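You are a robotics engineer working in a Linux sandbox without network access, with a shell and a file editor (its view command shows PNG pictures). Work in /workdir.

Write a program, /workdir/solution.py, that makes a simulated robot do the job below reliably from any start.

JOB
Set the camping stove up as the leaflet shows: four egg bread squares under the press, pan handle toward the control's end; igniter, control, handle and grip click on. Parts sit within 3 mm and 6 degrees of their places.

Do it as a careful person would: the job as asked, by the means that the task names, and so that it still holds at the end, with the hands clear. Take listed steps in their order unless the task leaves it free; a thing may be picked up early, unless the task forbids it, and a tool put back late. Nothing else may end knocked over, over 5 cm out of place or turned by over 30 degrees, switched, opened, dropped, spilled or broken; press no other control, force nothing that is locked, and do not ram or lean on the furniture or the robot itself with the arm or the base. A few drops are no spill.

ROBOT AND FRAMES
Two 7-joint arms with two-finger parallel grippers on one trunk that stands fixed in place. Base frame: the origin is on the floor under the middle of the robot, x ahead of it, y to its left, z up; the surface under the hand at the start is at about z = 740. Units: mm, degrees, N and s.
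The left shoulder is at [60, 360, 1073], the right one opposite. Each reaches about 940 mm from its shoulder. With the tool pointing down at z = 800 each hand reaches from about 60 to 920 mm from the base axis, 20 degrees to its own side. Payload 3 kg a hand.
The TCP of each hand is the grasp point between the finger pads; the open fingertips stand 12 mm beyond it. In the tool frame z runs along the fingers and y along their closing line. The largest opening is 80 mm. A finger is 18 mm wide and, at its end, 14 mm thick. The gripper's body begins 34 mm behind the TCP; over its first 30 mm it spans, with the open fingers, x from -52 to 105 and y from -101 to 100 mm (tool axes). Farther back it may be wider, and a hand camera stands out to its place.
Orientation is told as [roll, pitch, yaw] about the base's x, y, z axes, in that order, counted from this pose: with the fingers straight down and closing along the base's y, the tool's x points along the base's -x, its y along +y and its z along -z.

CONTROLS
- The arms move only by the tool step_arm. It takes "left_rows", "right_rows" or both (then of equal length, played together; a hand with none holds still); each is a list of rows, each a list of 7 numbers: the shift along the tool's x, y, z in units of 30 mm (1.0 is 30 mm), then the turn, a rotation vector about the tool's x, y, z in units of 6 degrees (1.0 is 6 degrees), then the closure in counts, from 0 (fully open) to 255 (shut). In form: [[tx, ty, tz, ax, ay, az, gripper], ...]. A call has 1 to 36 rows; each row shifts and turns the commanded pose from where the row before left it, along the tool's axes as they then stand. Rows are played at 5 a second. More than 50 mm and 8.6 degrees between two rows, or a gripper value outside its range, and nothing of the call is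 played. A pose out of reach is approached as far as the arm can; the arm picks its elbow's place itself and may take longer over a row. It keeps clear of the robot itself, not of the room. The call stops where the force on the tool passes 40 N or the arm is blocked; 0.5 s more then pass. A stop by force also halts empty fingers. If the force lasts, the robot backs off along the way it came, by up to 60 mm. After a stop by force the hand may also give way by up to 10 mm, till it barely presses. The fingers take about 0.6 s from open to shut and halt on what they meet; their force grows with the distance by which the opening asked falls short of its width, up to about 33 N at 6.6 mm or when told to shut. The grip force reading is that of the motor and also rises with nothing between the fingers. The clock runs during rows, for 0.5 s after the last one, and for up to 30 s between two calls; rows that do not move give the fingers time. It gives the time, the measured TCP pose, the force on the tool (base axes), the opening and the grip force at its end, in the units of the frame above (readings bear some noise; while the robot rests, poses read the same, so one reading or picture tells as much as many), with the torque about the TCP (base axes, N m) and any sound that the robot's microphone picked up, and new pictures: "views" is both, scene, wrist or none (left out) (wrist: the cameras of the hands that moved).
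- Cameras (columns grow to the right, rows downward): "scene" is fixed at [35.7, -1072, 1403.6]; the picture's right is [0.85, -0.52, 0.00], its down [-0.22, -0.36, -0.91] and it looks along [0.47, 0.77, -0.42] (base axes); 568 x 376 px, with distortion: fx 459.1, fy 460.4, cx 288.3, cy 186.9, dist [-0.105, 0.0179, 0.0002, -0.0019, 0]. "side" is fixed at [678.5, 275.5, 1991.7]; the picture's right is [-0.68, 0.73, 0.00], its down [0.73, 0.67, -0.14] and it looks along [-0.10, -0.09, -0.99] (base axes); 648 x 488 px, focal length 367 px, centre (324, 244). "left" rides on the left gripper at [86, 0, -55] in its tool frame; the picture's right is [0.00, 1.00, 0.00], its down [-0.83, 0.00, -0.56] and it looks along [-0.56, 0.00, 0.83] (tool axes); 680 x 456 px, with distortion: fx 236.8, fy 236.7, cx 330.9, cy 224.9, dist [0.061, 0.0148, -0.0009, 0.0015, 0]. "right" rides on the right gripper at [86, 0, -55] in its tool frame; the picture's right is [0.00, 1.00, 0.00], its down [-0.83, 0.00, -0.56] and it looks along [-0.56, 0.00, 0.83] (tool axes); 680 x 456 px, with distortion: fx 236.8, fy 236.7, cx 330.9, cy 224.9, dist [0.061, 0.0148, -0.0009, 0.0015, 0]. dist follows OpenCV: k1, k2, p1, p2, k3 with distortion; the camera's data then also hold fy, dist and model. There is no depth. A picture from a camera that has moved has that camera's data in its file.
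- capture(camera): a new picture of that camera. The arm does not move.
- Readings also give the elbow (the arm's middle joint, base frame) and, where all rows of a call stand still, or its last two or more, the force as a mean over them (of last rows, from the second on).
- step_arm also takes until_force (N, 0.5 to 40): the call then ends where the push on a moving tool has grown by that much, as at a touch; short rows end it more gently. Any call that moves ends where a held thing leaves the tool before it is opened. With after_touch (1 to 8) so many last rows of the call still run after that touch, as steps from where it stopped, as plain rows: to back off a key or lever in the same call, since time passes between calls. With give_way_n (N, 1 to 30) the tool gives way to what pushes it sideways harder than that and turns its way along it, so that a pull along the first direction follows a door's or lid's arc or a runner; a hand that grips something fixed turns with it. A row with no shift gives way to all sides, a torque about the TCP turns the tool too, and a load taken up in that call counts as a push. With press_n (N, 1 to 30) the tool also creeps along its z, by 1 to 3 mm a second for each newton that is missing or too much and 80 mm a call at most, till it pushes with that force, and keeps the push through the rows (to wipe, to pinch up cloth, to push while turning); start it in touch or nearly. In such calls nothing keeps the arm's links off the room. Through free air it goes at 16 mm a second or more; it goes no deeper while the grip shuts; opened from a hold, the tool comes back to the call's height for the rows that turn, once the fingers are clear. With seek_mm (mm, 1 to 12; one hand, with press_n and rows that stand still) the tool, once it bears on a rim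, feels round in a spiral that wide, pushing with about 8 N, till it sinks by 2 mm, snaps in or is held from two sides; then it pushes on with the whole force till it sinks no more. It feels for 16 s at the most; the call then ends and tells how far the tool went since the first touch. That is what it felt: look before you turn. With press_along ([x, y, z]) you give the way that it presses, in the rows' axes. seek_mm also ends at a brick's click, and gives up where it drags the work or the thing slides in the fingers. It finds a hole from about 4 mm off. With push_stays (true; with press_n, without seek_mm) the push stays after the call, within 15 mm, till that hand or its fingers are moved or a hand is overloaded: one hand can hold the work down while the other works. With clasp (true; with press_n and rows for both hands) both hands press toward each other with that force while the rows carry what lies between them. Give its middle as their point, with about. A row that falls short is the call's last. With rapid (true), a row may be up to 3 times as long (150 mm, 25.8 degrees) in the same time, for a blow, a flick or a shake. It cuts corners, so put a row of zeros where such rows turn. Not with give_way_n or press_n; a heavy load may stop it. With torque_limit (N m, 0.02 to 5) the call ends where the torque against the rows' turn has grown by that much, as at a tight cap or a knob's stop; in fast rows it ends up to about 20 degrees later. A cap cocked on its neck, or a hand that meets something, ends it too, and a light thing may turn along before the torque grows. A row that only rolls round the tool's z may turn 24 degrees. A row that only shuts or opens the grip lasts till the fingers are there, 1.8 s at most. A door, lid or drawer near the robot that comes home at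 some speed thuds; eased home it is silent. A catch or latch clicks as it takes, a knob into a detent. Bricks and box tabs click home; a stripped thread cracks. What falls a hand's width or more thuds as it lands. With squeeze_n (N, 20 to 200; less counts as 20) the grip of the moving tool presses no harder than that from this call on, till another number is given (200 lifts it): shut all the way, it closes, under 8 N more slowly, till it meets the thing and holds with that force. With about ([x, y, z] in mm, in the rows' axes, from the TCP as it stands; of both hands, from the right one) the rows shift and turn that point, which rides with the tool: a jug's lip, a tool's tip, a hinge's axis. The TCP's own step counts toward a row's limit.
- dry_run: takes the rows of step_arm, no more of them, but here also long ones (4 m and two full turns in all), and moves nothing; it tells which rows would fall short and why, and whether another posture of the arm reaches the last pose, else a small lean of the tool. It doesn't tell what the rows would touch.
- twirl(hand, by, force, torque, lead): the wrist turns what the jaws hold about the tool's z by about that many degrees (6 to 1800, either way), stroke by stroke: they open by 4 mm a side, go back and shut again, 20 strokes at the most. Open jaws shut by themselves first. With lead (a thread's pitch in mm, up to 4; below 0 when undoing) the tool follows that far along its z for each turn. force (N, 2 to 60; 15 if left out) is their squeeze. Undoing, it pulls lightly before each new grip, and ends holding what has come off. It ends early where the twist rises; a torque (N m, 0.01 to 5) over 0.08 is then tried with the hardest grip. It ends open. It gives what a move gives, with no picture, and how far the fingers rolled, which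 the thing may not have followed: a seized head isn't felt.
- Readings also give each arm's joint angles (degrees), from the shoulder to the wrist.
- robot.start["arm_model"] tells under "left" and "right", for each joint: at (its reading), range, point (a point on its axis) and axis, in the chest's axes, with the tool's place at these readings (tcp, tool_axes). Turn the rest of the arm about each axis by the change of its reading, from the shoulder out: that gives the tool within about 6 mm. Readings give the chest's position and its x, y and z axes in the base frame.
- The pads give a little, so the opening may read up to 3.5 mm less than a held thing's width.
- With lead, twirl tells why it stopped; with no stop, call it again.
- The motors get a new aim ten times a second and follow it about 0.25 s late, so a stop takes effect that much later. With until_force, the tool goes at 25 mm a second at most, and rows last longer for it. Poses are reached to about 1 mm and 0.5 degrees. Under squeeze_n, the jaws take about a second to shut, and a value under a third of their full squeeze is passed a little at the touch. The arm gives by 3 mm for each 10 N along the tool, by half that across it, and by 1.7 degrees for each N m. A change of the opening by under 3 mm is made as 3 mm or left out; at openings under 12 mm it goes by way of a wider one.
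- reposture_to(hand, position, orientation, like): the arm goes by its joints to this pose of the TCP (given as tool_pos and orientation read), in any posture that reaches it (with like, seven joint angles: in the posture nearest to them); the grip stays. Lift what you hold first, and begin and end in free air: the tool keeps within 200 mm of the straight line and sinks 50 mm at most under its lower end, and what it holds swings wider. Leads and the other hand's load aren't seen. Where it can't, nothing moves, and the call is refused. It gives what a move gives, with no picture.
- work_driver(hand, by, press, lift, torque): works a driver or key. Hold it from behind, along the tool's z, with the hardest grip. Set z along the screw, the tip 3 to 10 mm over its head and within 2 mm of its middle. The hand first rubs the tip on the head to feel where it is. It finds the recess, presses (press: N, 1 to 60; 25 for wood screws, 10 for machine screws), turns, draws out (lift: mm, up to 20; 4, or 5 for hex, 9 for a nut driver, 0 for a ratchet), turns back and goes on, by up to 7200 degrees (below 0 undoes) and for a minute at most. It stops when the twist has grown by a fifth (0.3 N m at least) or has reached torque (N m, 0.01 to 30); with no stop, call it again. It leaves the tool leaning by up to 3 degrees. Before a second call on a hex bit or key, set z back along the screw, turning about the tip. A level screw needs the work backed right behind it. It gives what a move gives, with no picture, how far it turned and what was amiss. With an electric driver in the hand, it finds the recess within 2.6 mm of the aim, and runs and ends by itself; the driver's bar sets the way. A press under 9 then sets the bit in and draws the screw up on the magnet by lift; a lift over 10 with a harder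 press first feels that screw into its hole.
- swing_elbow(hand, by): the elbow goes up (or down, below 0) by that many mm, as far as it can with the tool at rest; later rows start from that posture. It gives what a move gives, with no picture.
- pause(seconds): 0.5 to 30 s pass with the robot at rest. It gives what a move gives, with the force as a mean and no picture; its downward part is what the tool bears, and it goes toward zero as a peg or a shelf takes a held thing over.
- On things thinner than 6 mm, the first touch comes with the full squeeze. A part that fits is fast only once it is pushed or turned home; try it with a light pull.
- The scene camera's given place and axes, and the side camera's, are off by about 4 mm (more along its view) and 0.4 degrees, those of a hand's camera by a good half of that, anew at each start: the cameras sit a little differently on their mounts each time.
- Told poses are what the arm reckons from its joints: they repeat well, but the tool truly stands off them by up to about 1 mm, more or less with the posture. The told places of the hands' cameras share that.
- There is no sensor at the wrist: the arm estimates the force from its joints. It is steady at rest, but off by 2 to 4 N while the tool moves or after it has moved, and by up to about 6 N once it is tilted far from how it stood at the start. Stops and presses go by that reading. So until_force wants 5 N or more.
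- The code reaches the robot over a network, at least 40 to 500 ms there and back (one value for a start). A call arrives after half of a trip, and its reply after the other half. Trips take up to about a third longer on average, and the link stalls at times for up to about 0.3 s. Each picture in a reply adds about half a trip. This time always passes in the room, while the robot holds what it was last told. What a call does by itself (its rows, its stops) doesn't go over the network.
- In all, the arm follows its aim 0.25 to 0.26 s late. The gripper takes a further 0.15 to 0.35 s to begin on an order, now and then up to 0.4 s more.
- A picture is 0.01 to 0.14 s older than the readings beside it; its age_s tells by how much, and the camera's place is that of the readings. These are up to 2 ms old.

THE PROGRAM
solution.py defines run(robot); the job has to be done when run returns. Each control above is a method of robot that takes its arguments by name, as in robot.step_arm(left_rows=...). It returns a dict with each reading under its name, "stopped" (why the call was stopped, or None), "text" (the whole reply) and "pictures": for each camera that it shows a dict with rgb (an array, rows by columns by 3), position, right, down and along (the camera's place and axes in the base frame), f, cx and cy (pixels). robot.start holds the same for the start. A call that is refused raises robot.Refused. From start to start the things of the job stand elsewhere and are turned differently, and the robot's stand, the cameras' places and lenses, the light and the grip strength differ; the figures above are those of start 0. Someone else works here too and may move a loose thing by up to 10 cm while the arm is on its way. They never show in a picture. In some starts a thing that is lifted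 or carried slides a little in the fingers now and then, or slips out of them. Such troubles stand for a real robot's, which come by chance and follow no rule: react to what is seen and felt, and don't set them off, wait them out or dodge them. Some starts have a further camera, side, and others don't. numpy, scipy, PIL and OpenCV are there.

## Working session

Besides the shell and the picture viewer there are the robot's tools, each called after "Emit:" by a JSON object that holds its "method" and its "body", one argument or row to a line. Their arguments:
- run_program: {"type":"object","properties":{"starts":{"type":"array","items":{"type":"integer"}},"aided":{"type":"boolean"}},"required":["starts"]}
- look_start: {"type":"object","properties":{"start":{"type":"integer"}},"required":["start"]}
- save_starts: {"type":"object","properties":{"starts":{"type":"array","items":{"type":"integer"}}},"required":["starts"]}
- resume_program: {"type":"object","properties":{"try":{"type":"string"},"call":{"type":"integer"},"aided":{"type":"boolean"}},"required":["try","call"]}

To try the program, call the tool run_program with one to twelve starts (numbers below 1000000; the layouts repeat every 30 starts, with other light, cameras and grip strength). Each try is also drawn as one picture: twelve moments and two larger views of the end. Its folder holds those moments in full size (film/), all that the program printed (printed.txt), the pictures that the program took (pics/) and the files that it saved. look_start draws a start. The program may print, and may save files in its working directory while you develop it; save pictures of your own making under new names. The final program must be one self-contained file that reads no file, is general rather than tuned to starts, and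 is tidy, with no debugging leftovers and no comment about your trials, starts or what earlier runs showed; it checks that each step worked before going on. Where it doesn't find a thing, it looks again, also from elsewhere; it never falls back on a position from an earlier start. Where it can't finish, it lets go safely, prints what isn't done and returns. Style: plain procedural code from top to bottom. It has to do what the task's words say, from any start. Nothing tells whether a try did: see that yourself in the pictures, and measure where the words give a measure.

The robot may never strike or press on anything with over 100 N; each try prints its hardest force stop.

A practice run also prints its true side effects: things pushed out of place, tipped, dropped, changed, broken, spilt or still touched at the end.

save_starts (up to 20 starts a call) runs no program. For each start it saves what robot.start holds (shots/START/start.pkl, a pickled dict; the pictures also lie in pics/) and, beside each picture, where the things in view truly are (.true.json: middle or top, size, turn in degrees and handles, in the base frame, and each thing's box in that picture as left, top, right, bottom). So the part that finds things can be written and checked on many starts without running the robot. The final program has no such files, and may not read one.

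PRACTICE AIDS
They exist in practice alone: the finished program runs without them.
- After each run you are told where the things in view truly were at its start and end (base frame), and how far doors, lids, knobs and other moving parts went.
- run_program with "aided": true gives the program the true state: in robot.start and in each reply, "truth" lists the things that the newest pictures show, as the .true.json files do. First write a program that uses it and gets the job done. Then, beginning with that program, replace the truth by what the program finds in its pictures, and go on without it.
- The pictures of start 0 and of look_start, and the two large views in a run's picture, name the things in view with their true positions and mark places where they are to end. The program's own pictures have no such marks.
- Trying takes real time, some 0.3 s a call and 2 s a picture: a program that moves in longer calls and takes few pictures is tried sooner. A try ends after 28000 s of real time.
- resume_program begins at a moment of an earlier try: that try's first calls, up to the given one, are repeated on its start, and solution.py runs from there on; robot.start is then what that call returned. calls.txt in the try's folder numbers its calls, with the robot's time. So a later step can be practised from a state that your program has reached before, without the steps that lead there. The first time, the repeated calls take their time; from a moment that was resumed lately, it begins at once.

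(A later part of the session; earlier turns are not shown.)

```bash
cd /workdir && cat src/f_survey.py src/g_job.py
```

```text
# ---------------------------------------------------------------- keeping track of the things

# Where the hands look from (x, y, z, yaw, pitch): first the whole table, then from other sides.
OUTLOOKS = dict(left=[(560, 330, 1010, 0, 18), (740, 330, 1000, 0, 10), (720, 90, 1000, 0, 12), (540, 90, 1010, 0, 16)],
                right=[(560, -280, 1010, 0, 18), (740, -280, 1000, 0, 10), (620, -400, 1010, 0, 12)])
SECOND_OUTLOOKS = dict(left=[(420, 330, 980, 0, 0), (640, 60, 990, -100, 5), (760, 200, 990, -150, 10)],
                       right=[(420, -120, 980, 0, 0), (620, -120, 990, 100, 5), (780, -200, 970, 30, 5)])

# The leaflet's steps: on what each part is centred, and its place in that thing's frame.
CELLS = [(x * 37.5, y * 37.5, 3.6) for x in (-1, 1) for y in (-1, 1)]
SEATS = {'igniter': ('stove', (-30, -40, 62)), 'control': ('stove', (88, -55, 59)), 'bowl': ('stove', (-30, 0, 58)),
         'base': ('stove', (-30, 0, 62)), 'ring': ('stove', (-30, 0, 80)), 'cover': ('stove', (-30, 0, 86)),
         'stand': ('stove', (-30, 0, 61)), 'pan': ('stove', (-30, 0, 108.3)), 'handle': ('pan', (100, 0, 23.3)),
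         **{f'bread {k + 1}': ('pan', cell) for k, cell in enumerate(CELLS)},
         'press': ('pan', (0, 0, 21.5)), 'grip': ('press', (0, 0, 21))}
PALE = ('igniter', 'base')
CONVINCING = 0.32


def seat(name):
    """Where a part belongs, by the present place of what carries it."""
    carrier, place = SEATS[name]
    return (W['things'][carrier] if carrier in W['fitted'] else seat(carrier)) @ flat(*place)


def besides(name):
    return [thing for thing in W['things'].items() if thing[0] != name]


def read_mark(view, T):
    """The control's pose, turned so that its y axis runs along the white mark; None if that doesn't show."""
    across, along = np.arange(-3.5, 3.6, 0.25), np.arange(5, 11.6, 0.5)
    strip = np.stack(np.broadcast_arrays(across, along[:, None], height('control')), -1)
    turned = [T @ flat(0, 0, 0, yaw) for yaw in range(0, 360, 5)]
    lines = [sample(view['soft'], project(view, carry(M, strip[:, 14:15]))).min(2).mean() for M in turned]
    T, ground = turned[np.argmax(lines)], np.median(lines)
    for _ in range(3):
        bright = sample(view['soft'], project(view, carry(T, strip)), cv2.INTER_CUBIC).min(2)
        peak = bright.max(1, keepdims=True)
        if peak.min() < 1.25 * ground or not in_sight(view, carry(T, strip[:, 14])).all():
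            return None
        weight = np.maximum(bright - (0.7 * ground + 0.3 * peak), 0)
        slope, shift = np.polyfit(along, weight @ across / weight.sum(1), 1)
        T = T @ flat(0, 0, 0, -np.degrees(np.arctan(slope)))
    return T if abs(shift) < 2.5 and abs(slope) < 0.02 else None


def pin_contrast(view, T):
    """How plainly the view shows the igniter's thin pin where the pose T has it."""
    eye = view['at'][:3, 3]
    axis = carry(T, np.arange(26, 29.6, 0.5)[:, None] * UP)
    across = unit(np.cross(T[:3, 2], axis[0] - eye))
    shown = in_sight(view, axis) & ~hidden(axis, eye, [('igniter', T)])
    strip = axis[:, None] + np.arange(-3.25, 3.3, 0.25)[:, None] * across
    profile = (np.log(sample(view['soft'], project(view, strip)) + 1) * shown[:, None, None]).mean(0)
    left, middle, right = profile[:-16], profile[8:-8], profile[16:]
    return (np.linalg.norm(middle - (left + right) / 2, axis=1) - np.linalg.norm(left - right, axis=1) / 2).max()


def oriented(name, T, views):
    """The pose T with what the outline doesn't tell: where the control's mark and the igniter's pin point."""
    views = best_views(views, T)
    if name == 'control':
        return next((M for M in (read_mark(view, T) for view in views) if M is not None), T)
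    if name == 'igniter' and tilt(T) > 45:
        reverse = T @ pose(24 * UP, turn([180, 0, 0]))
        return reverse if sum(pin_contrast(view, reverse) - pin_contrast(view, T) for view in views) > 0.03 else T
    return T


def yellow_top(T, view):
    """Whether the view shows a bread's colour at T; the ribs and walls of the pan can pass for its edges."""
    add_tones(view)
    top = carry(T, loop(SHAPES['bread'][0], height('bread'), 5, 4)[0])
    top = top[in_sight(view, top)]
    return len(top) < 5 or sample(view['tones']['yellow'], project(view, top)[None]).mean() > 0.15


def measure(name, T, views, slack=6.0, others=None):
    """The pose of a thing that rests at about T, or None if the views don't show it there."""
    turns = 0 if not PERIOD[kind(name)] and tilt(T) < 45 else min(12, 60 * slack / radius(name))
    T, support = fit(name, T, views, (slack, slack, 0, 0, 0, turns), others=besides(name) if others is None else others)
    if support < dict(igniter=0.16, stove=0.4).get(name, CONVINCING):
        return None
    if kind(name) == 'bread' and not yellow_top(T, views[0]):
        return None
    return oriented(name, T, views)


def update(name, T):
    """Notes a thing's new pose; the parts that it carries go with it."""
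    change = T @ inverse(W['things'][name])
    for part in W['fitted']:
        if part in SEATS and SEATS[part][0] == name:
            update(part, change @ W['things'][part])
    W['things'][name] = T


def look_round(outlooks):
    views = []
    for hand, places in outlooks.items():
        get_ready(hand, 80)
        for x, y, z, yaw, pitch in places:
            travel(hand, pose((x, y, z), attitude(yaw, pitch)))
            views.append(look(hand))
            add_tones(views[-1])
    return views


def floors(part):
    """The levels on which a loose part may lie, each with the map cells that it covers."""
    near = (MAP[..., 0] > 300) & (MAP[..., 1] > W['things'].get('stove', np.eye(4))[1, 3] - 470)
    yield TABLE, open_table(W['walls'], W['things'].items()) & near
    vacant = open_table(0 * W['walls'], [thing for thing in W['things'].items() if kind(thing[0]) == part])
    for name, level in (('pan', 3.6), ('press', 5.3), ('stove', 57.8)):
        if name in W['fitted'] and not (name == 'stove' and part in PALE):
            yield W['things'][name][2, 3] + level, vacant & (relief(name, W['things'][name]) > 0)


def find_parts(views):
    """Finds the stove and all loose parts in the views, and returns the names of those that it misses."""
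    things = W['things']
    for part in SHAPES:
        names = [name for name in ('stove', *SEATS) if kind(name) == part and name not in things]
        for floor, allowed in floors(part) if names else ():
            for T in locate(part, views, allowed, list(things.items()), len(names), floor) if names else ():
                things[names.pop(0)] = oriented(part, T, views)
    return [name for name in ('stove', *SEATS) if name not in things]


def search_plate(name, views):
    """Seeks a grey part on the stove's grey plate, by its edges alone."""
    stove, others = W['things']['stove'], besides(name)
    attitudes = [np.eye(4)] + [flat(0, 0, 0, yaw) @ LYING[name] for yaw in (0, 45, 90, 135) if name in LYING]
    best, best_support = None, 0.19
    for x, y, A in itertools.product(np.linspace(-93, 93, 8), np.linspace(-60, 60, 6), attitudes):
        guess = stove @ flat(x, y, 62.3 if np.hypot(x + 30, y) < 49 else 57.8) @ A
        span = (14, 14, 0, 0, 0, 0.3 * tilt(A))
        T, support = fit(name, guess, best_views(views, guess, 7), span, others=others, tries=300)
        body = carry(T, hull(name))
        if support > best_support and not any(inside(thing, carry(inverse(at), body), -1).any() for thing, at in others):
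            best, best_support = T, support
    if best is not None:
        W['things'][name] = oriented(name, best, views)


def follow_stove(views):
    """Measures the stove with the parts that it bears, and seeks it nearby if it has been moved."""
    T = W['things']['stove']
    nearby = np.linalg.norm(MAP[..., :2] - T[:2, 3], axis=-1) < 150
    shifts = sorted(itertools.product(range(-100, 101, 25), range(-100, 101, 25), [0]), key=np.linalg.norm)
    for guess in [T] + locate('stove', views, nearby, []) + [moved(T, shift) for shift in shifts]:
        borne = [(name, guess @ inverse(T) @ at) for name, at in besides('stove')]
        seen, support = fit('stove', guess, best_views(views, guess), (13, 13, 0, 0, 0, 10), others=borne)
        if support > 0.5:
            return update('stove', seen)
    raise RuntimeError('the stove is no longer where it was')


def survey():
    """Looks over the table and maps it anew, with a second round of looks if a part doesn't show."""
    views = look_round(OUTLOOKS)
    if 'walls' not in W:
        W['room'] = W['walls'] = map_walls(views)
    W['things'] = {name: T for name, T in W['things'].items() if name in W['fitted']}
    if 'stove' in W['fitted']:
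        follow_stove(views)
    if find_parts(views):
        W['room'] = np.maximum(W['walls'], map_clutter(views, W['walls'], W['things'].items()))
        views += look_round(SECOND_OUTLOOKS)
        for name in find_parts(views):
            if name in PALE and 'stove' in W['things']:
                search_plate(name, views)
    W['room'] = np.maximum(W['walls'], map_clutter(views, W['walls'], W['things'].items()))
    if 'stove' in W['things'] and not W['fitted']:
        W['fitted'].append('stove')


def begin(robot):
    start = robot.start
    W.clear()
    W.update(robot=robot, last=start, lens={}, closure=dict.fromkeys(SIDE, 0), clicked=False, load=None, unsure=True,
             things={}, fitted=[], room=np.full(MAP.shape[:2], TABLE, np.float32))
    W['shoulder'] = {hand: np.add(start['chest position'], start['arm_model'][hand]['point'][0]) for hand in SIDE}
    for hand in SIDE:
        calibrate(hand, start['pictures'][hand], tool(hand), opening(hand))
# ---------------------------------------------------------------- handling one part

HOVER = 50 * UP
SOCKETS = CLICKS + ('base', 'ring', 'cover')


def approach(name, hand, at_tool, T):
    """Hovers over at_tool and returns the pose of the part, which was at T, as seen from there."""
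    travel(hand, moved(at_tool, HOVER))
    seen = measure(name, T, [look(hand)])
    if seen is None:
        raise RuntimeError('it is no longer where it was')
    return seen


def lower(hand, at_tool, force=7):
    """Goes down to at_tool, feeling its way at the end, and returns how far short of it the tool is."""
    above = tool(hand)[2, 3] - at_tool[2, 3]
    move(hand, moved(at_tool, above * UP), moved(at_tool, min(above, 28) * UP), pace=14)
    move(hand, at_tool, pace=4, until_force=force)
    return tool(hand)[2, 3] - at_tool[2, 3]


def downward(hand, inward=0.19):
    """The way to press, in the tool's axes. The arm yields outward under load; inward makes up for that."""
    radial = unit((tool(hand)[:3, 3] - W['shoulder'][hand]) * [1, 1, 0])
    return (unit(-UP - inward * radial) @ tool(hand)[:3, :3]).tolist()


def rise(hand, by=HOVER):
    move(hand, moved(tool(hand), by), pace=14)


def squeeze(hand):
    return W['last'][hand + '_grasp_force']


def pinch_softly(hand, width):
    """Closes on a bread just until the jaws feel it.

    They drive on hard when they rest a millimetre off the opening asked, so that is kept to where they are.
    """
    for gap in width - vec(0, 0.3, 0.9, 1.6, 2.5, 3.5):
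        set_gap(hand, width + 4)
        set_gap(hand, gap)
        if opening(hand) < gap - 0.7:
            set_gap(hand, opening(hand))
        rest(hand, 2)
        first = squeeze(hand)
        rest(hand)
        if first + squeeze(hand) > 1.6:
            return


def close_on(name, hand, at_tool, gap):
    if lower(hand, at_tool) > 2.5:
        raise RuntimeError('the fingers met something on their way down')
    if kind(name) == 'bread':
        pinch_softly(hand, gap)
    else:
        set_gap(hand, 0)
    if not 0.5 * gap < opening(hand) < gap + 8 or squeeze(hand) < 0.5:
        raise RuntimeError('the jaws did not close on it')


def take(name, step):
    """Grips a part and lifts it. W['load'] then tells how it sits in the hand."""
    hand, gap = step['hand'], step['gap']
    get_ready(hand, gap + OPEN_BY)
    source = approach(name, hand, step['source'] @ step['take'], step['source'])
    if apart(source, step['source']) > 4 or np.linalg.norm((source - step['source'])[:3, :3]) > 0.3:
        W['things'][name] = source
        return False
    close_on(name, hand, source @ step['take'], gap)
    off = (inverse(tool(hand)) @ source - inverse(step['take']))[:3, 3] * [1, 0, 1]
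    W['load'] = dict(hand=hand, name=name, held=moved(inverse(step['hold']), off), gap=opening(hand),
                     taken_at=tool(hand), squash=min(opening(hand) / (gap + 0.6), 1) if kind(name) == 'bread' else 1)
    del W['things'][name]
    rise(hand)
    return True


def check_load(view):
    """Makes sure that the part is still in the hand, and measures how it sits there."""
    load = W['load']
    name, T, at_tool = load['name'], view['tool'] @ load['held'], view['tool']
    wide = radius(name) > 40
    swing = (6, 6, 5) if wide else (0, 0, 0)
    squashed = at_tool @ np.diag([1, load['squash'], 1, 1]) @ load['held']
    firm, firm_support = fit(name, squashed, [view], (4 if wide else 2, 1.2, 1.0, *swing), at_tool)
    slid, slid_support = fit(name, squashed, [view], (12, 1.2, 12, swing[0], 14, swing[2]), at_tool, tries=1500)
    unseen = max(firm_support, slid_support) < CONVINCING
    if opening(load['hand']) < 0.5 * load['gap'] or (squeeze(load['hand']) < 0.45 and unseen):
        W['load'] = None
        raise RuntimeError('it is no longer in the hand')
    if slid_support > firm_support + 0.15:
        T = slid @ inverse(squashed) @ T
    elif firm_support > CONVINCING and wide and name != 'handle':
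        T = firm
    if name == 'control':
        T = oriented(name, T, [view])
    load['held'] = inverse(at_tool) @ T
    return T


def carry_to(target):
    """Carries the load to just over target and returns what the hand's camera sees there."""
    load = W['load']
    travel(load['hand'], moved(target @ inverse(load['held']), HOVER), carry(load['held'], hull(load['name'], 8)))
    view = look(load['hand'])
    check_load(view)
    return view


def set_level(target):
    """The tool's pose that puts the load at target; a round part keeps the turn that it has."""
    load = W['load']
    if not PERIOD[kind(load['name'])] and load['name'] != 'control':
        now = inverse(target) @ tool(load['hand']) @ load['held']
        target = target @ flat(0, 0, 0, heading(now[:3, 0]))
    return target @ inverse(load['held'])


def release(at, gap=None):
    load, W['load'] = W['load'], None
    W['things'][load['name']] = at
    set_gap(load['hand'], gap or load['gap'] + 1.6 * LOOSE_BY)
    rise(load['hand'])


def set_down(target):
    """Sets the load down in the open."""
    name, hand = W['load']['name'], W['load']['hand']
    carry_to(target)
    lower(hand, moved(set_level(target), -(0.5 if kind(name) == 'bread' else 4) * UP), 5)
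    release(target)
    seen = measure(name, target, [look(hand)], 12)
    if seen is None:
        raise RuntimeError('it did not stay where it was set down')
    W['things'][name] = seen


def drag(name, step):
    """Draws a part that is out of the jaws' reach nearer, with a fingertip on its top."""
    hand, T = step['hand'], W['things'][name]
    back = -20 * step['start'][:3, 2]
    get_ready(hand, step['gap'])
    seen = W['things'][name] = approach(name, hand, moved(step['start'], back), T)
    if apart(seen, T) > 2:
        return
    start = moved(step['start'], (seen - T)[:3, 3])
    if lower(hand, moved(start, back + 2 * UP)) > 2:
        raise RuntimeError('the fingers met something on their way down')
    move(hand, moved(start, 2 * UP), moved(start, -3 * UP), pace=3, until_force=6)
    strokes = int(np.linalg.norm(step['shift']) / 3)
    stroke = np.r_[step['shift'] @ tool(hand)[:3, :3] / 30 / strokes, 0, 0, 0]
    send(hand, [np.zeros(6)] * 6 + [stroke] * strokes, press_n=4 if kind(name) == 'bread' else 7,
         press_along=downward(hand, 0))
    move(hand, moved(tool(hand), 3 * UP + back), moved(tool(hand), HOVER + back), pace=10)
    seen = measure(name, moved(seen, step['shift']), [look(hand)], 15)
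    if seen is None:
        raise RuntimeError('it did not follow the fingers')
    W['things'][name] = seen
```

```bash
cd /workdir && cat src/h_main.py dev/hook.py
```

```text
# ---------------------------------------------------------------- fitting a part

def sight_carrier(name, view):
    """Measures anew the thing on which a part is centred."""
    carrier, load = SEATS[name][0], W['load']
    others = besides(carrier) + ([(name, view['tool'] @ load['held'])] if load else [])
    for slack in (2.5, 10):
        T = measure(carrier, W['things'][carrier], [view], slack, others)
        if T is not None:
            return update(carrier, T)
    raise RuntimeError(f'the {carrier} is no longer where it was')


def hold_pan_down(hand, at_tool):
    """The other hand leans on the pan, which the push on its tab would tip."""
    spot = brace(hand, at_tool, obstacles(W['things']))
    if spot is None:
        raise RuntimeError('the other hand has no room to hold the pan')
    set_gap(partner(hand), 0)
    travel(partner(hand), moved(spot, HOVER))
    if lower(partner(hand), moved(spot, -2 * UP), 6) > 8:
        raise RuntimeError('the other hand did not reach the floor of the pan')
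    rest(partner(hand), 6, press_n=20, press_along=downward(partner(hand)), push_stays=True)


def push_home(name, hand, at_tool):
    """Lowers a part into its socket, feeling for it if need be, and presses until it clicks if it should."""
    W['clicked'] = False
    if lower(hand, moved(at_tool, -2 * UP), 6) > 5.3:
        rest(hand, 3, press_n=12, press_along=downward(hand, 0), seek_mm=5)
    if tool(hand)[2, 3] - at_tool[2, 3] > 3.3 and not W['clicked']:
        raise RuntimeError('it did not go into its place')
    for force in (10, 15, 20, 25, 30) if name in CLICKS else ():
        if not W['clicked']:
            rest(hand, 6, press_n=force, press_along=downward(hand))
    if name in CLICKS and not W['clicked']:
        raise RuntimeError('it did not click')


def misfit(name):
    """A part's shift from its seat, in the seat's axes, and its turn."""
    miss = inverse(seat(name)) @ W['things'][name]
    period = 360 if name == 'control' else PERIOD[kind(name)]
    return miss[:2, 3], wrap(heading(miss[:3, 0]), period) if period else 0.0


def rise_over(T, hand):
    """Takes the camera straight above T, from where the errors of a part's edges cancel."""
    leans = [T[:3, :3] @ attitude(yaw, 20) for yaw in (-90, 90)]
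    poses = np.array([pose(T[:3, 3] + 230 * UP - R @ LENS, R) for R in leans])
    cost = np.linalg.norm(poses - tool(hand), axis=(1, 2)) + 1000 * (posture(hand, poses)[0] < 5)
    travel(hand, poses[np.argmin(cost)])


def inspect(name, hand):
    """Measures a part that has been let go of, and what it is centred on."""
    if name in ('pan', 'press'):
        rise_over(W['things'][name], hand)
    view = look(hand)
    sight_carrier(name, view)
    seen = measure(name, W['things'][name], [view])
    if seen is None:
        raise RuntimeError('it is not where it was put')
    update(name, seen)


def reseat(name, aim):
    """Lifts a part by a hair, sets it down at aim and returns the hand that did it."""
    step = plan(name, W['things'], aim)
    if step is None or not step['final']:
        raise RuntimeError('no hand can get at it')
    hand, start = step['hand'], step['source'] @ step['take']
    if not PERIOD[name]:
        aim = pose(aim[:3, 3], W['things'][name][:3, :3])
    turned = variants(name, aim)
    aim = turned[np.argmin(np.linalg.norm(turned - step['source'], axis=(1, 2)))]
    get_ready(hand, step['gap'] + OPEN_BY)
    travel(hand, moved(start, HOVER))
    close_on(name, hand, start, step['gap'])
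    move(hand, moved(start, 6 * UP), moved(aim @ step['take'], 6 * UP), pace=2)
    move(hand, moved(aim @ step['take'], -1.5 * UP), pace=2, until_force=6)
    set_gap(hand, opening(hand) + 1.6 * LOOSE_BY)
    update(name, aim @ inverse(step['source']) @ W['things'][name])
    rise(hand)
    return hand


def nudge(name, hand, outward):
    """Pushes a bread out to its place with one pad, while the other finger hangs outside the pan."""
    place = seat(name)
    along = place[:3, :3] @ outward
    near_face = (carry(inverse(place) @ W['things'][name], hull(name)) @ outward).min()
    end = place[:3, 3] + (40 - SHAPES['bread'][0]['a']) * along + 19 * UP
    poses = np.array([pose(end, attitude(heading(along) + yaw, pitch)) for yaw in (-90, 90) for pitch in (0, 10, -10)])
    joints, links, body, _ = rooms(hand, poses, obstacles(W['things']), finger_points(80, 80)).T
    cost = np.linalg.norm(poses[:, :3, :3] - tool(hand)[:3, :3], axis=(1, 2)) + 30 * poses[:, 2, 2]
    cost[(joints < 2) | (links < 0) | (body < 5)] = np.inf
    if not np.isfinite(cost).any():
        raise RuntimeError('the hand has no room to push it into place')
    end = poses[np.argmin(cost)]
    start = moved(end, (near_face + SHAPES['bread'][0]['a'] - 3) * along)
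    set_gap(hand, 80)
    travel(hand, moved(start, HOVER))
    if lower(hand, start, 5) > 2:
        raise RuntimeError('the fingers met something on their way down')
    move(hand, end, pace=1.5)
    move(hand, moved(end, -3 * along), moved(end, HOVER - 3 * along), pace=10)
    W['things'][name] = moved(W['things'][name], ((place - W['things'][name])[:3, 3] @ along) * along)
    inspect(name, hand)


def square_bread(name, hand):
    for _ in range(4):
        shift, angle = misfit(name)
        outward = np.sign(SEATS[name][1][:2])
        axis = np.argmin(shift * outward)
        if (shift * outward)[axis] > -1.3 and abs(angle) < 3:
            return
        nudge(name, hand, np.eye(3)[axis] * outward[axis])


def sits_within(name, slack, twist):
    shift, angle = misfit(name)
    return np.linalg.norm(shift) < slack and abs(angle) < twist


def square_up(name, slack, twist):
    """Sets a part down anew while it sits off its place, each time allowing for the last miss."""
    allowance = np.zeros(3)
    for attempt in range(3):
        if sits_within(name, slack + 0.2 * attempt, twist * (1 + 0.2 * attempt)):
            return
        inspect(name, reseat(name, seat(name) @ flat(*allowance[:2], 0, allowance[2])))
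        allowance -= 0.7 * np.hstack(misfit(name))


def install(name, step):
    """Puts the load in its place, lets go and tells whether it sits well."""
    hand, part = step['hand'], kind(name)
    offset = inverse(seat(name)) @ step['target']
    if part == 'bread':
        # A finger doesn't fit between a bread in its place and the wall, so it is set down short of it.
        closing = np.abs((offset @ step['hold'])[:3, 1]).round()
        offset = moved(offset, -(0.6 + 3.9 * closing) * np.sign(SEATS[name][1]) * [1, 1, 0])
    sight_carrier(name, carry_to(seat(name) @ offset))
    at_tool = set_level(seat(name) @ offset)
    if part == 'handle':
        hold_pan_down(hand, at_tool)
        view = look(hand)
        check_load(view)
        sight_carrier(name, view)
        at_tool = set_level(seat(name) @ offset)
    if part in SOCKETS:
        push_home(name, hand, at_tool)
    elif lower(hand, moved(at_tool, -(0.3 if part == 'bread' else 3) * UP), 5) > 7:
        raise RuntimeError('it met something on its way down')
    release(seat(name) @ offset, WIDTH[part] + 4.5 if part == 'bread' else None)
    if part in CLICKS:
        W['fitted'].append(name)
    if part == 'handle':
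        rise(partner(hand))
        park(partner(hand))
    if part in ('handle', 'grip'):
        # The push may have shifted what it went onto; the long handle also needs the pan well in line.
        inspect(SEATS[name][0], hand)
        square_up(SEATS[name][0], *dict(handle=(1.2, 0.6), grip=(1.8, 3))[name])
    if part in CLICKS:
        return
    inspect(name, hand)
    if part == 'bread':
        square_bread(name, hand)
    elif part not in SOCKETS and sits_within(name, 6, 10):
        square_up(name, *dict(press=(1.4, 2), pan=(2, 2)).get(name, (1.9, 3.5)))
    if sits_within(name, 2.6, 5):
        W['fitted'].append(name)


# ---------------------------------------------------------------- the job

def pick_bread(name):
    """Gives the name of the next bread to the loose one that is easiest to fetch."""
    things = W['things']
    loose = [other for other in things if kind(other) == 'bread' and other not in W['fitted']]
    steps = [plan(other, things, seat(name)) for other in loose]
    inside_pan = [things[other][2, 3] > TABLE + 80 for other in loose]
    if loose:
        best = loose[np.argmin([(step['cost'] if step else 999) - 1000 * there for step, there in zip(steps, inside_pan)])]
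        T = things.pop(best)
        if name in things:
            things[best] = things[name]
        things[name] = T


def advance(name):
    """Makes the next move with a part and tells whether it is in its place."""
    if name in W['fitted']:
        return True
    if kind(name) == 'bread':
        pick_bread(name)
    if name not in W['things'] or 'stove' not in W['fitted']:
        raise RuntimeError('it is nowhere to be seen')
    if not shift_part(name):
        raise RuntimeError('no hand can get at it')
    return name in W['fitted']


def shift_part(name, avoid=None):
    """Makes the best move with a part: to its place, to a layover or just nearer. False if there is none."""
    step = plan(name, W['things'], seat(name), avoid)
    if step is None:
        step = plan_drag(name, W['things']) if W['things'][name][2, 3] < TABLE + 20 else None
        if step is not None:
            drag(name, step)
    elif take(name, step):
        if step['final']:
            install(name, step)
        else:
            set_down(step['target'])
    return step is not None


def make_way(_):
    """Moves a part into the open that the growing stove would shut in; tells whether none is left."""
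    later = dict(W['things'])
    finished = {name: seat(name) for name in SEATS}
    for name in SEATS:
        if name in later and name not in W['fitted'] and kind(name) in ('handle', 'bread', 'press', 'grip'):
            step = plan(name, later, seat(name))
            if (step is None or not step['final']) and shift_part(name, obstacles(finished)):
                return False
        later[name] = finished[name]
    return True


def let_go():
    """Lifts both hands clear, and sets what one still holds back down where it was taken."""
    load = W['load']
    for hand in SIDE:
        if tool(hand)[2, 3] < 960:
            if not load or load['hand'] != hand:
                set_gap(hand, opening(hand) + 1.6 * LOOSE_BY)
            rise(hand, min(960 - tool(hand)[2, 3], 50) * UP)
    if load and W['load']:
        hand = load['hand']
        park(partner(hand))
        travel(hand, moved(load['taken_at'], HOVER), carry(load['held'], hull(load['name'], 8)))
        lower(hand, load['taken_at'], 5)
        release(load['taken_at'] @ load['held'])


def persist(action, name, moves):
    """Repeats an action until it is done. After any trouble the hands let go and the table is mapped anew."""
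    for _ in range(moves):
        try:
            if W['unsure']:
                let_go()
                survey()
                W['unsure'] = False
            if action(name):
                return True
        except RuntimeError as trouble:
            print(f'{name}: {trouble}')
            W['unsure'] = True
    return False


def withdraw(_):
    for hand in SIDE:
        set_gap(hand, 80) if tool(hand)[2, 3] > 950 else None
        park(hand)
    return True


def run(robot):
    begin(robot)
    for name in SEATS:
        if name in ('bowl', 'stand'):
            persist(make_way, 'making way', 12)
        if not persist(advance, name, 12):
            break
    persist(withdraw, 'withdrawing', 3)
    left = [name for name in SEATS if name not in W['fitted']]
    print('Not done: ' + ', '.join(left) if left else 'The stove is set up.')
# ---- dev logging
import sys,pickle,time,traceback
np.set_printoptions(suppress=True,precision=1,linewidth=200)
_LOG=open('log.txt','w',buffering=1); _N=[0]
_NAMES={'camping stove':'stove','drip bowl':'bowl','burner base':'base','flame ring':'ring','flame cover':'cover','pot stand':'stand','griddle pan':'pan','egg bread square':'bread','bread press':'press','igniter':'igniter','gas control':'control','griddle handle':'handle','press grip':'grip'}
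_print=print
def print(*a): _print(*a); log('PRINT',*a)
def log(*a): _print(f"{W.get('last',{}).get('t',0):6.1f}",*a,file=_LOG)
def _true(name,T=None):
    tr=W['last'].get('truth') or []
    if isinstance(tr,dict): tr=tr['things']
    c=[t for t in tr if _NAMES.get(t['name'])==kind(name)]
    if not c: return ''
    if T is None: return str([(t['centre'],t['yaw'],t['tilt'],t['foot_top_z']) for t in c])
    m=carry(T,vec(*{'stove':(0,7,0),'pan':(16.5,0,0),'handle':(51.5,0,0),'igniter':(0,0,12)}.get(name,(0,0,0))))
    t=min(c,key=lambda t:np.linalg.norm(m[:2]-t['centre'][:2])); per=360 if name=='control' else PERIOD[kind(name)]
    return f"| err {m[:2]-t['centre'][:2]} z {T[2,3]-t['foot_top_z'][0]:.1f} yaw {wrap(heading(T[:3,0])-t['yaw'],per) if per else 0:.1f} truetilt {t['tilt']}"
def _p(T): return f"{T[:3,3]} y{heading(T[:3,0]):.1f} t{tilt(T):.1f}"
def _wrap(name,after):
    f=globals()[name]
    def g(*a,**k):
        r=f(*a,**k); after(r,*a,**k); return r
    globals()[name]=g
_send=send
def send(hand,rows,**o):
    try: return _send(hand,rows,**o)
    finally:
        r=W['last']
        if o or r['stopped'] or r.get('heard') or len(rows)==1: log('   ',hand[0],len(rows),{k:v for k,v in o.items() if k!='press_along'} or '',r[hand+'_tool_pos'],'F',r[hand+'_force'],'gap',r[hand+'_finger_gap'],r[hand+'_grasp_force'],f"el{np.linalg.norm(r[hand+'_elbow']-posture(hand,tool(hand)[None])[2][0,-1]):.0f}",r.get('heard') or '',str(r['stopped'] or '')[:110])
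def _look(v,hand):
    _N[0]+=1; v['n']=_N[0]; pickle.dump(dict({k:v[k] for k in('f','fy','cx','cy','dist','at','tool','hand')},jpg=cv2.imencode('.jpg',v['rgb'],[1,95])[1],gap=opening(hand),things=dict(W['things']),load=W['load'],truth=W['last'].get('truth')),open(f'v{_N[0]:03d}.pkl','wb'))
_wrap('look',_look)
def _fit(r,name,T,views,span,*a,**k):
    if not _SURV[0]: log('  fit',name,'v',[v.get('n') for v in views],f's={r[1]:.2f}','d',r[0][:3,3]-T[:3,3],Rotation.from_matrix(r[0][:3,:3]@T[:3,:3].T).as_rotvec(degrees=True),_true(name,r[0]))
_wrap('fit',_fit)
_wrap('inspect',lambda r,name,hand: log('MISFIT',name,*np.round(np.hstack(misfit(name)),1)))
_cl=check_load
def check_load(view):
    ld=W['load']; before=ld['held'].copy(); log('  load',ld['name'],'prior',_true(ld['name'],view['tool']@before),'gap',opening(ld['hand'])); return _cl(view)
def _plan(r,name,things,*a,**k):
    if things is W['things']: log('PLAN',name,r and (r['hand'],'final' if r['final'] else 'layover',f"c{r['cost']:.1f}",'take',state_of(r['hand'],r['source']@r['take']),'put',state_of(r['hand'],r['target']@r['hold'])))
_wrap('plan',_plan)
_wrap('plan_drag',lambda r,name,things: log('DRAG',name,r and (r['hand'],state_of(r['hand'],r['start']),r['shift'])))
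_le=lift_elbow
def lift_elbow(hand):
    el=lambda: round(np.linalg.norm(W['last'][hand+'_elbow']-posture(hand,tool(hand)[None])[2][0,-1])); a=el(); y=W['last'][hand+'_elbow'][1]; _le(hand)
    if a>35: log('REPOSTURE',hand,a,el(),'y',y,tool(hand)[:3,3].round(),W['last']['stopped'] or '')
_wrap('oriented',lambda r,n,T,vs: n=='igniter' and tilt(T)>45 and log('   pin','same' if r is T else 'FLIPPED',[(round(float(pin_contrast(v,r)),2),round(float(pin_contrast(v,r@pose(24*UP,turn([180,0,0])))),2)) for v in best_views(vs,T)]))
_S=[0]
def _survey(r):
    _S[0]+=1
    log('SURVEY missing',[n for n in SEATS if n not in W['things']],'; '.join(f'{n} {T[:2,3].round()}' for n,T in W['things'].items() if n not in W['fitted'][1:]))
    pickle.dump({k:W[k] for k in('room','walls','things','fitted','lens','shoulder')},open(f'w{_N[0]:03d}.pkl','wb'))
_wrap('survey',_survey)
_sv=survey
def survey():
    if _S[0]>=MAX_SURVEYS: raise SystemError('too many surveys')
    _SURV[0]=1
    try: _sv()
    finally: _SURV[0]=0
_SURV=[0]
MAX_SURVEYS=4
if 'run' in globals():
    _run=run
    def run(robot):
        t0=time.time()
        try: _run(robot)
        except SystemError: print('gave up (dev limit)')
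        except Exception: log(traceback.format_exc()); raise
        finally: log('END real',round(time.time()-t0),'cpu',round(time.process_time()))
def _judge():
    if not W['last'].get('truth'): return
    seen={}
    for cam in('scene','side'):
        try: tr=W['robot'].capture(camera=cam)['truth']
        except Exception: continue
        for t in (tr['things'] if isinstance(tr,dict) else tr):
            if t['name'] in _NAMES: seen[t['name'],tuple(t['centre'])]=t
    P=[]
    for t in seen.values():
        n=_NAMES[t['name']]; P.append((n,flat(*(vec(*t['centre'])-spin(t['yaw'])@{'stove':(0,7,0),'pan':(16.5,0,0),'handle':(51.5,0,0)}.get(n,(0,0,0))),t['yaw']),t['tilt']))
    S=next(T for n,T,_ in P if n=='stove'); Z=dict(bowl=805,base=813,ring=825,cover=833,stand=824,pan=864,bread=861,press=887,igniter=814,control=809,handle=878,grip=905); out=[]
    for n,T,ti in P:
        if n=='stove': continue
        m=inverse(S)@T; xy=m[:2,3]-dict(igniter=(-30,-40),control=(88,-55),handle=(70,0)).get(n,(-30,0))
        if n=='bread': xy=abs(xy)-37.6
        per=360 if n=='control' else PERIOD[n]; a=wrap(heading(m[:3,0]),per) if per else 0
        out.append(f"{n} {np.hypot(*xy):.1f}"+(f"/{a:.0f}" if per else '')+(f" dz{T[2,3]-Z[n]:.0f}" if abs(T[2,3]-Z[n])>1 else '')+(f" tilt{ti}" if ti>1 else ''))
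    print('TRUE MISFIT',', '.join(out))
if 'run' in globals():
    _run2=run
    def run(robot):
        _run2(robot); _judge()
MAX_SURVEYS=5
```

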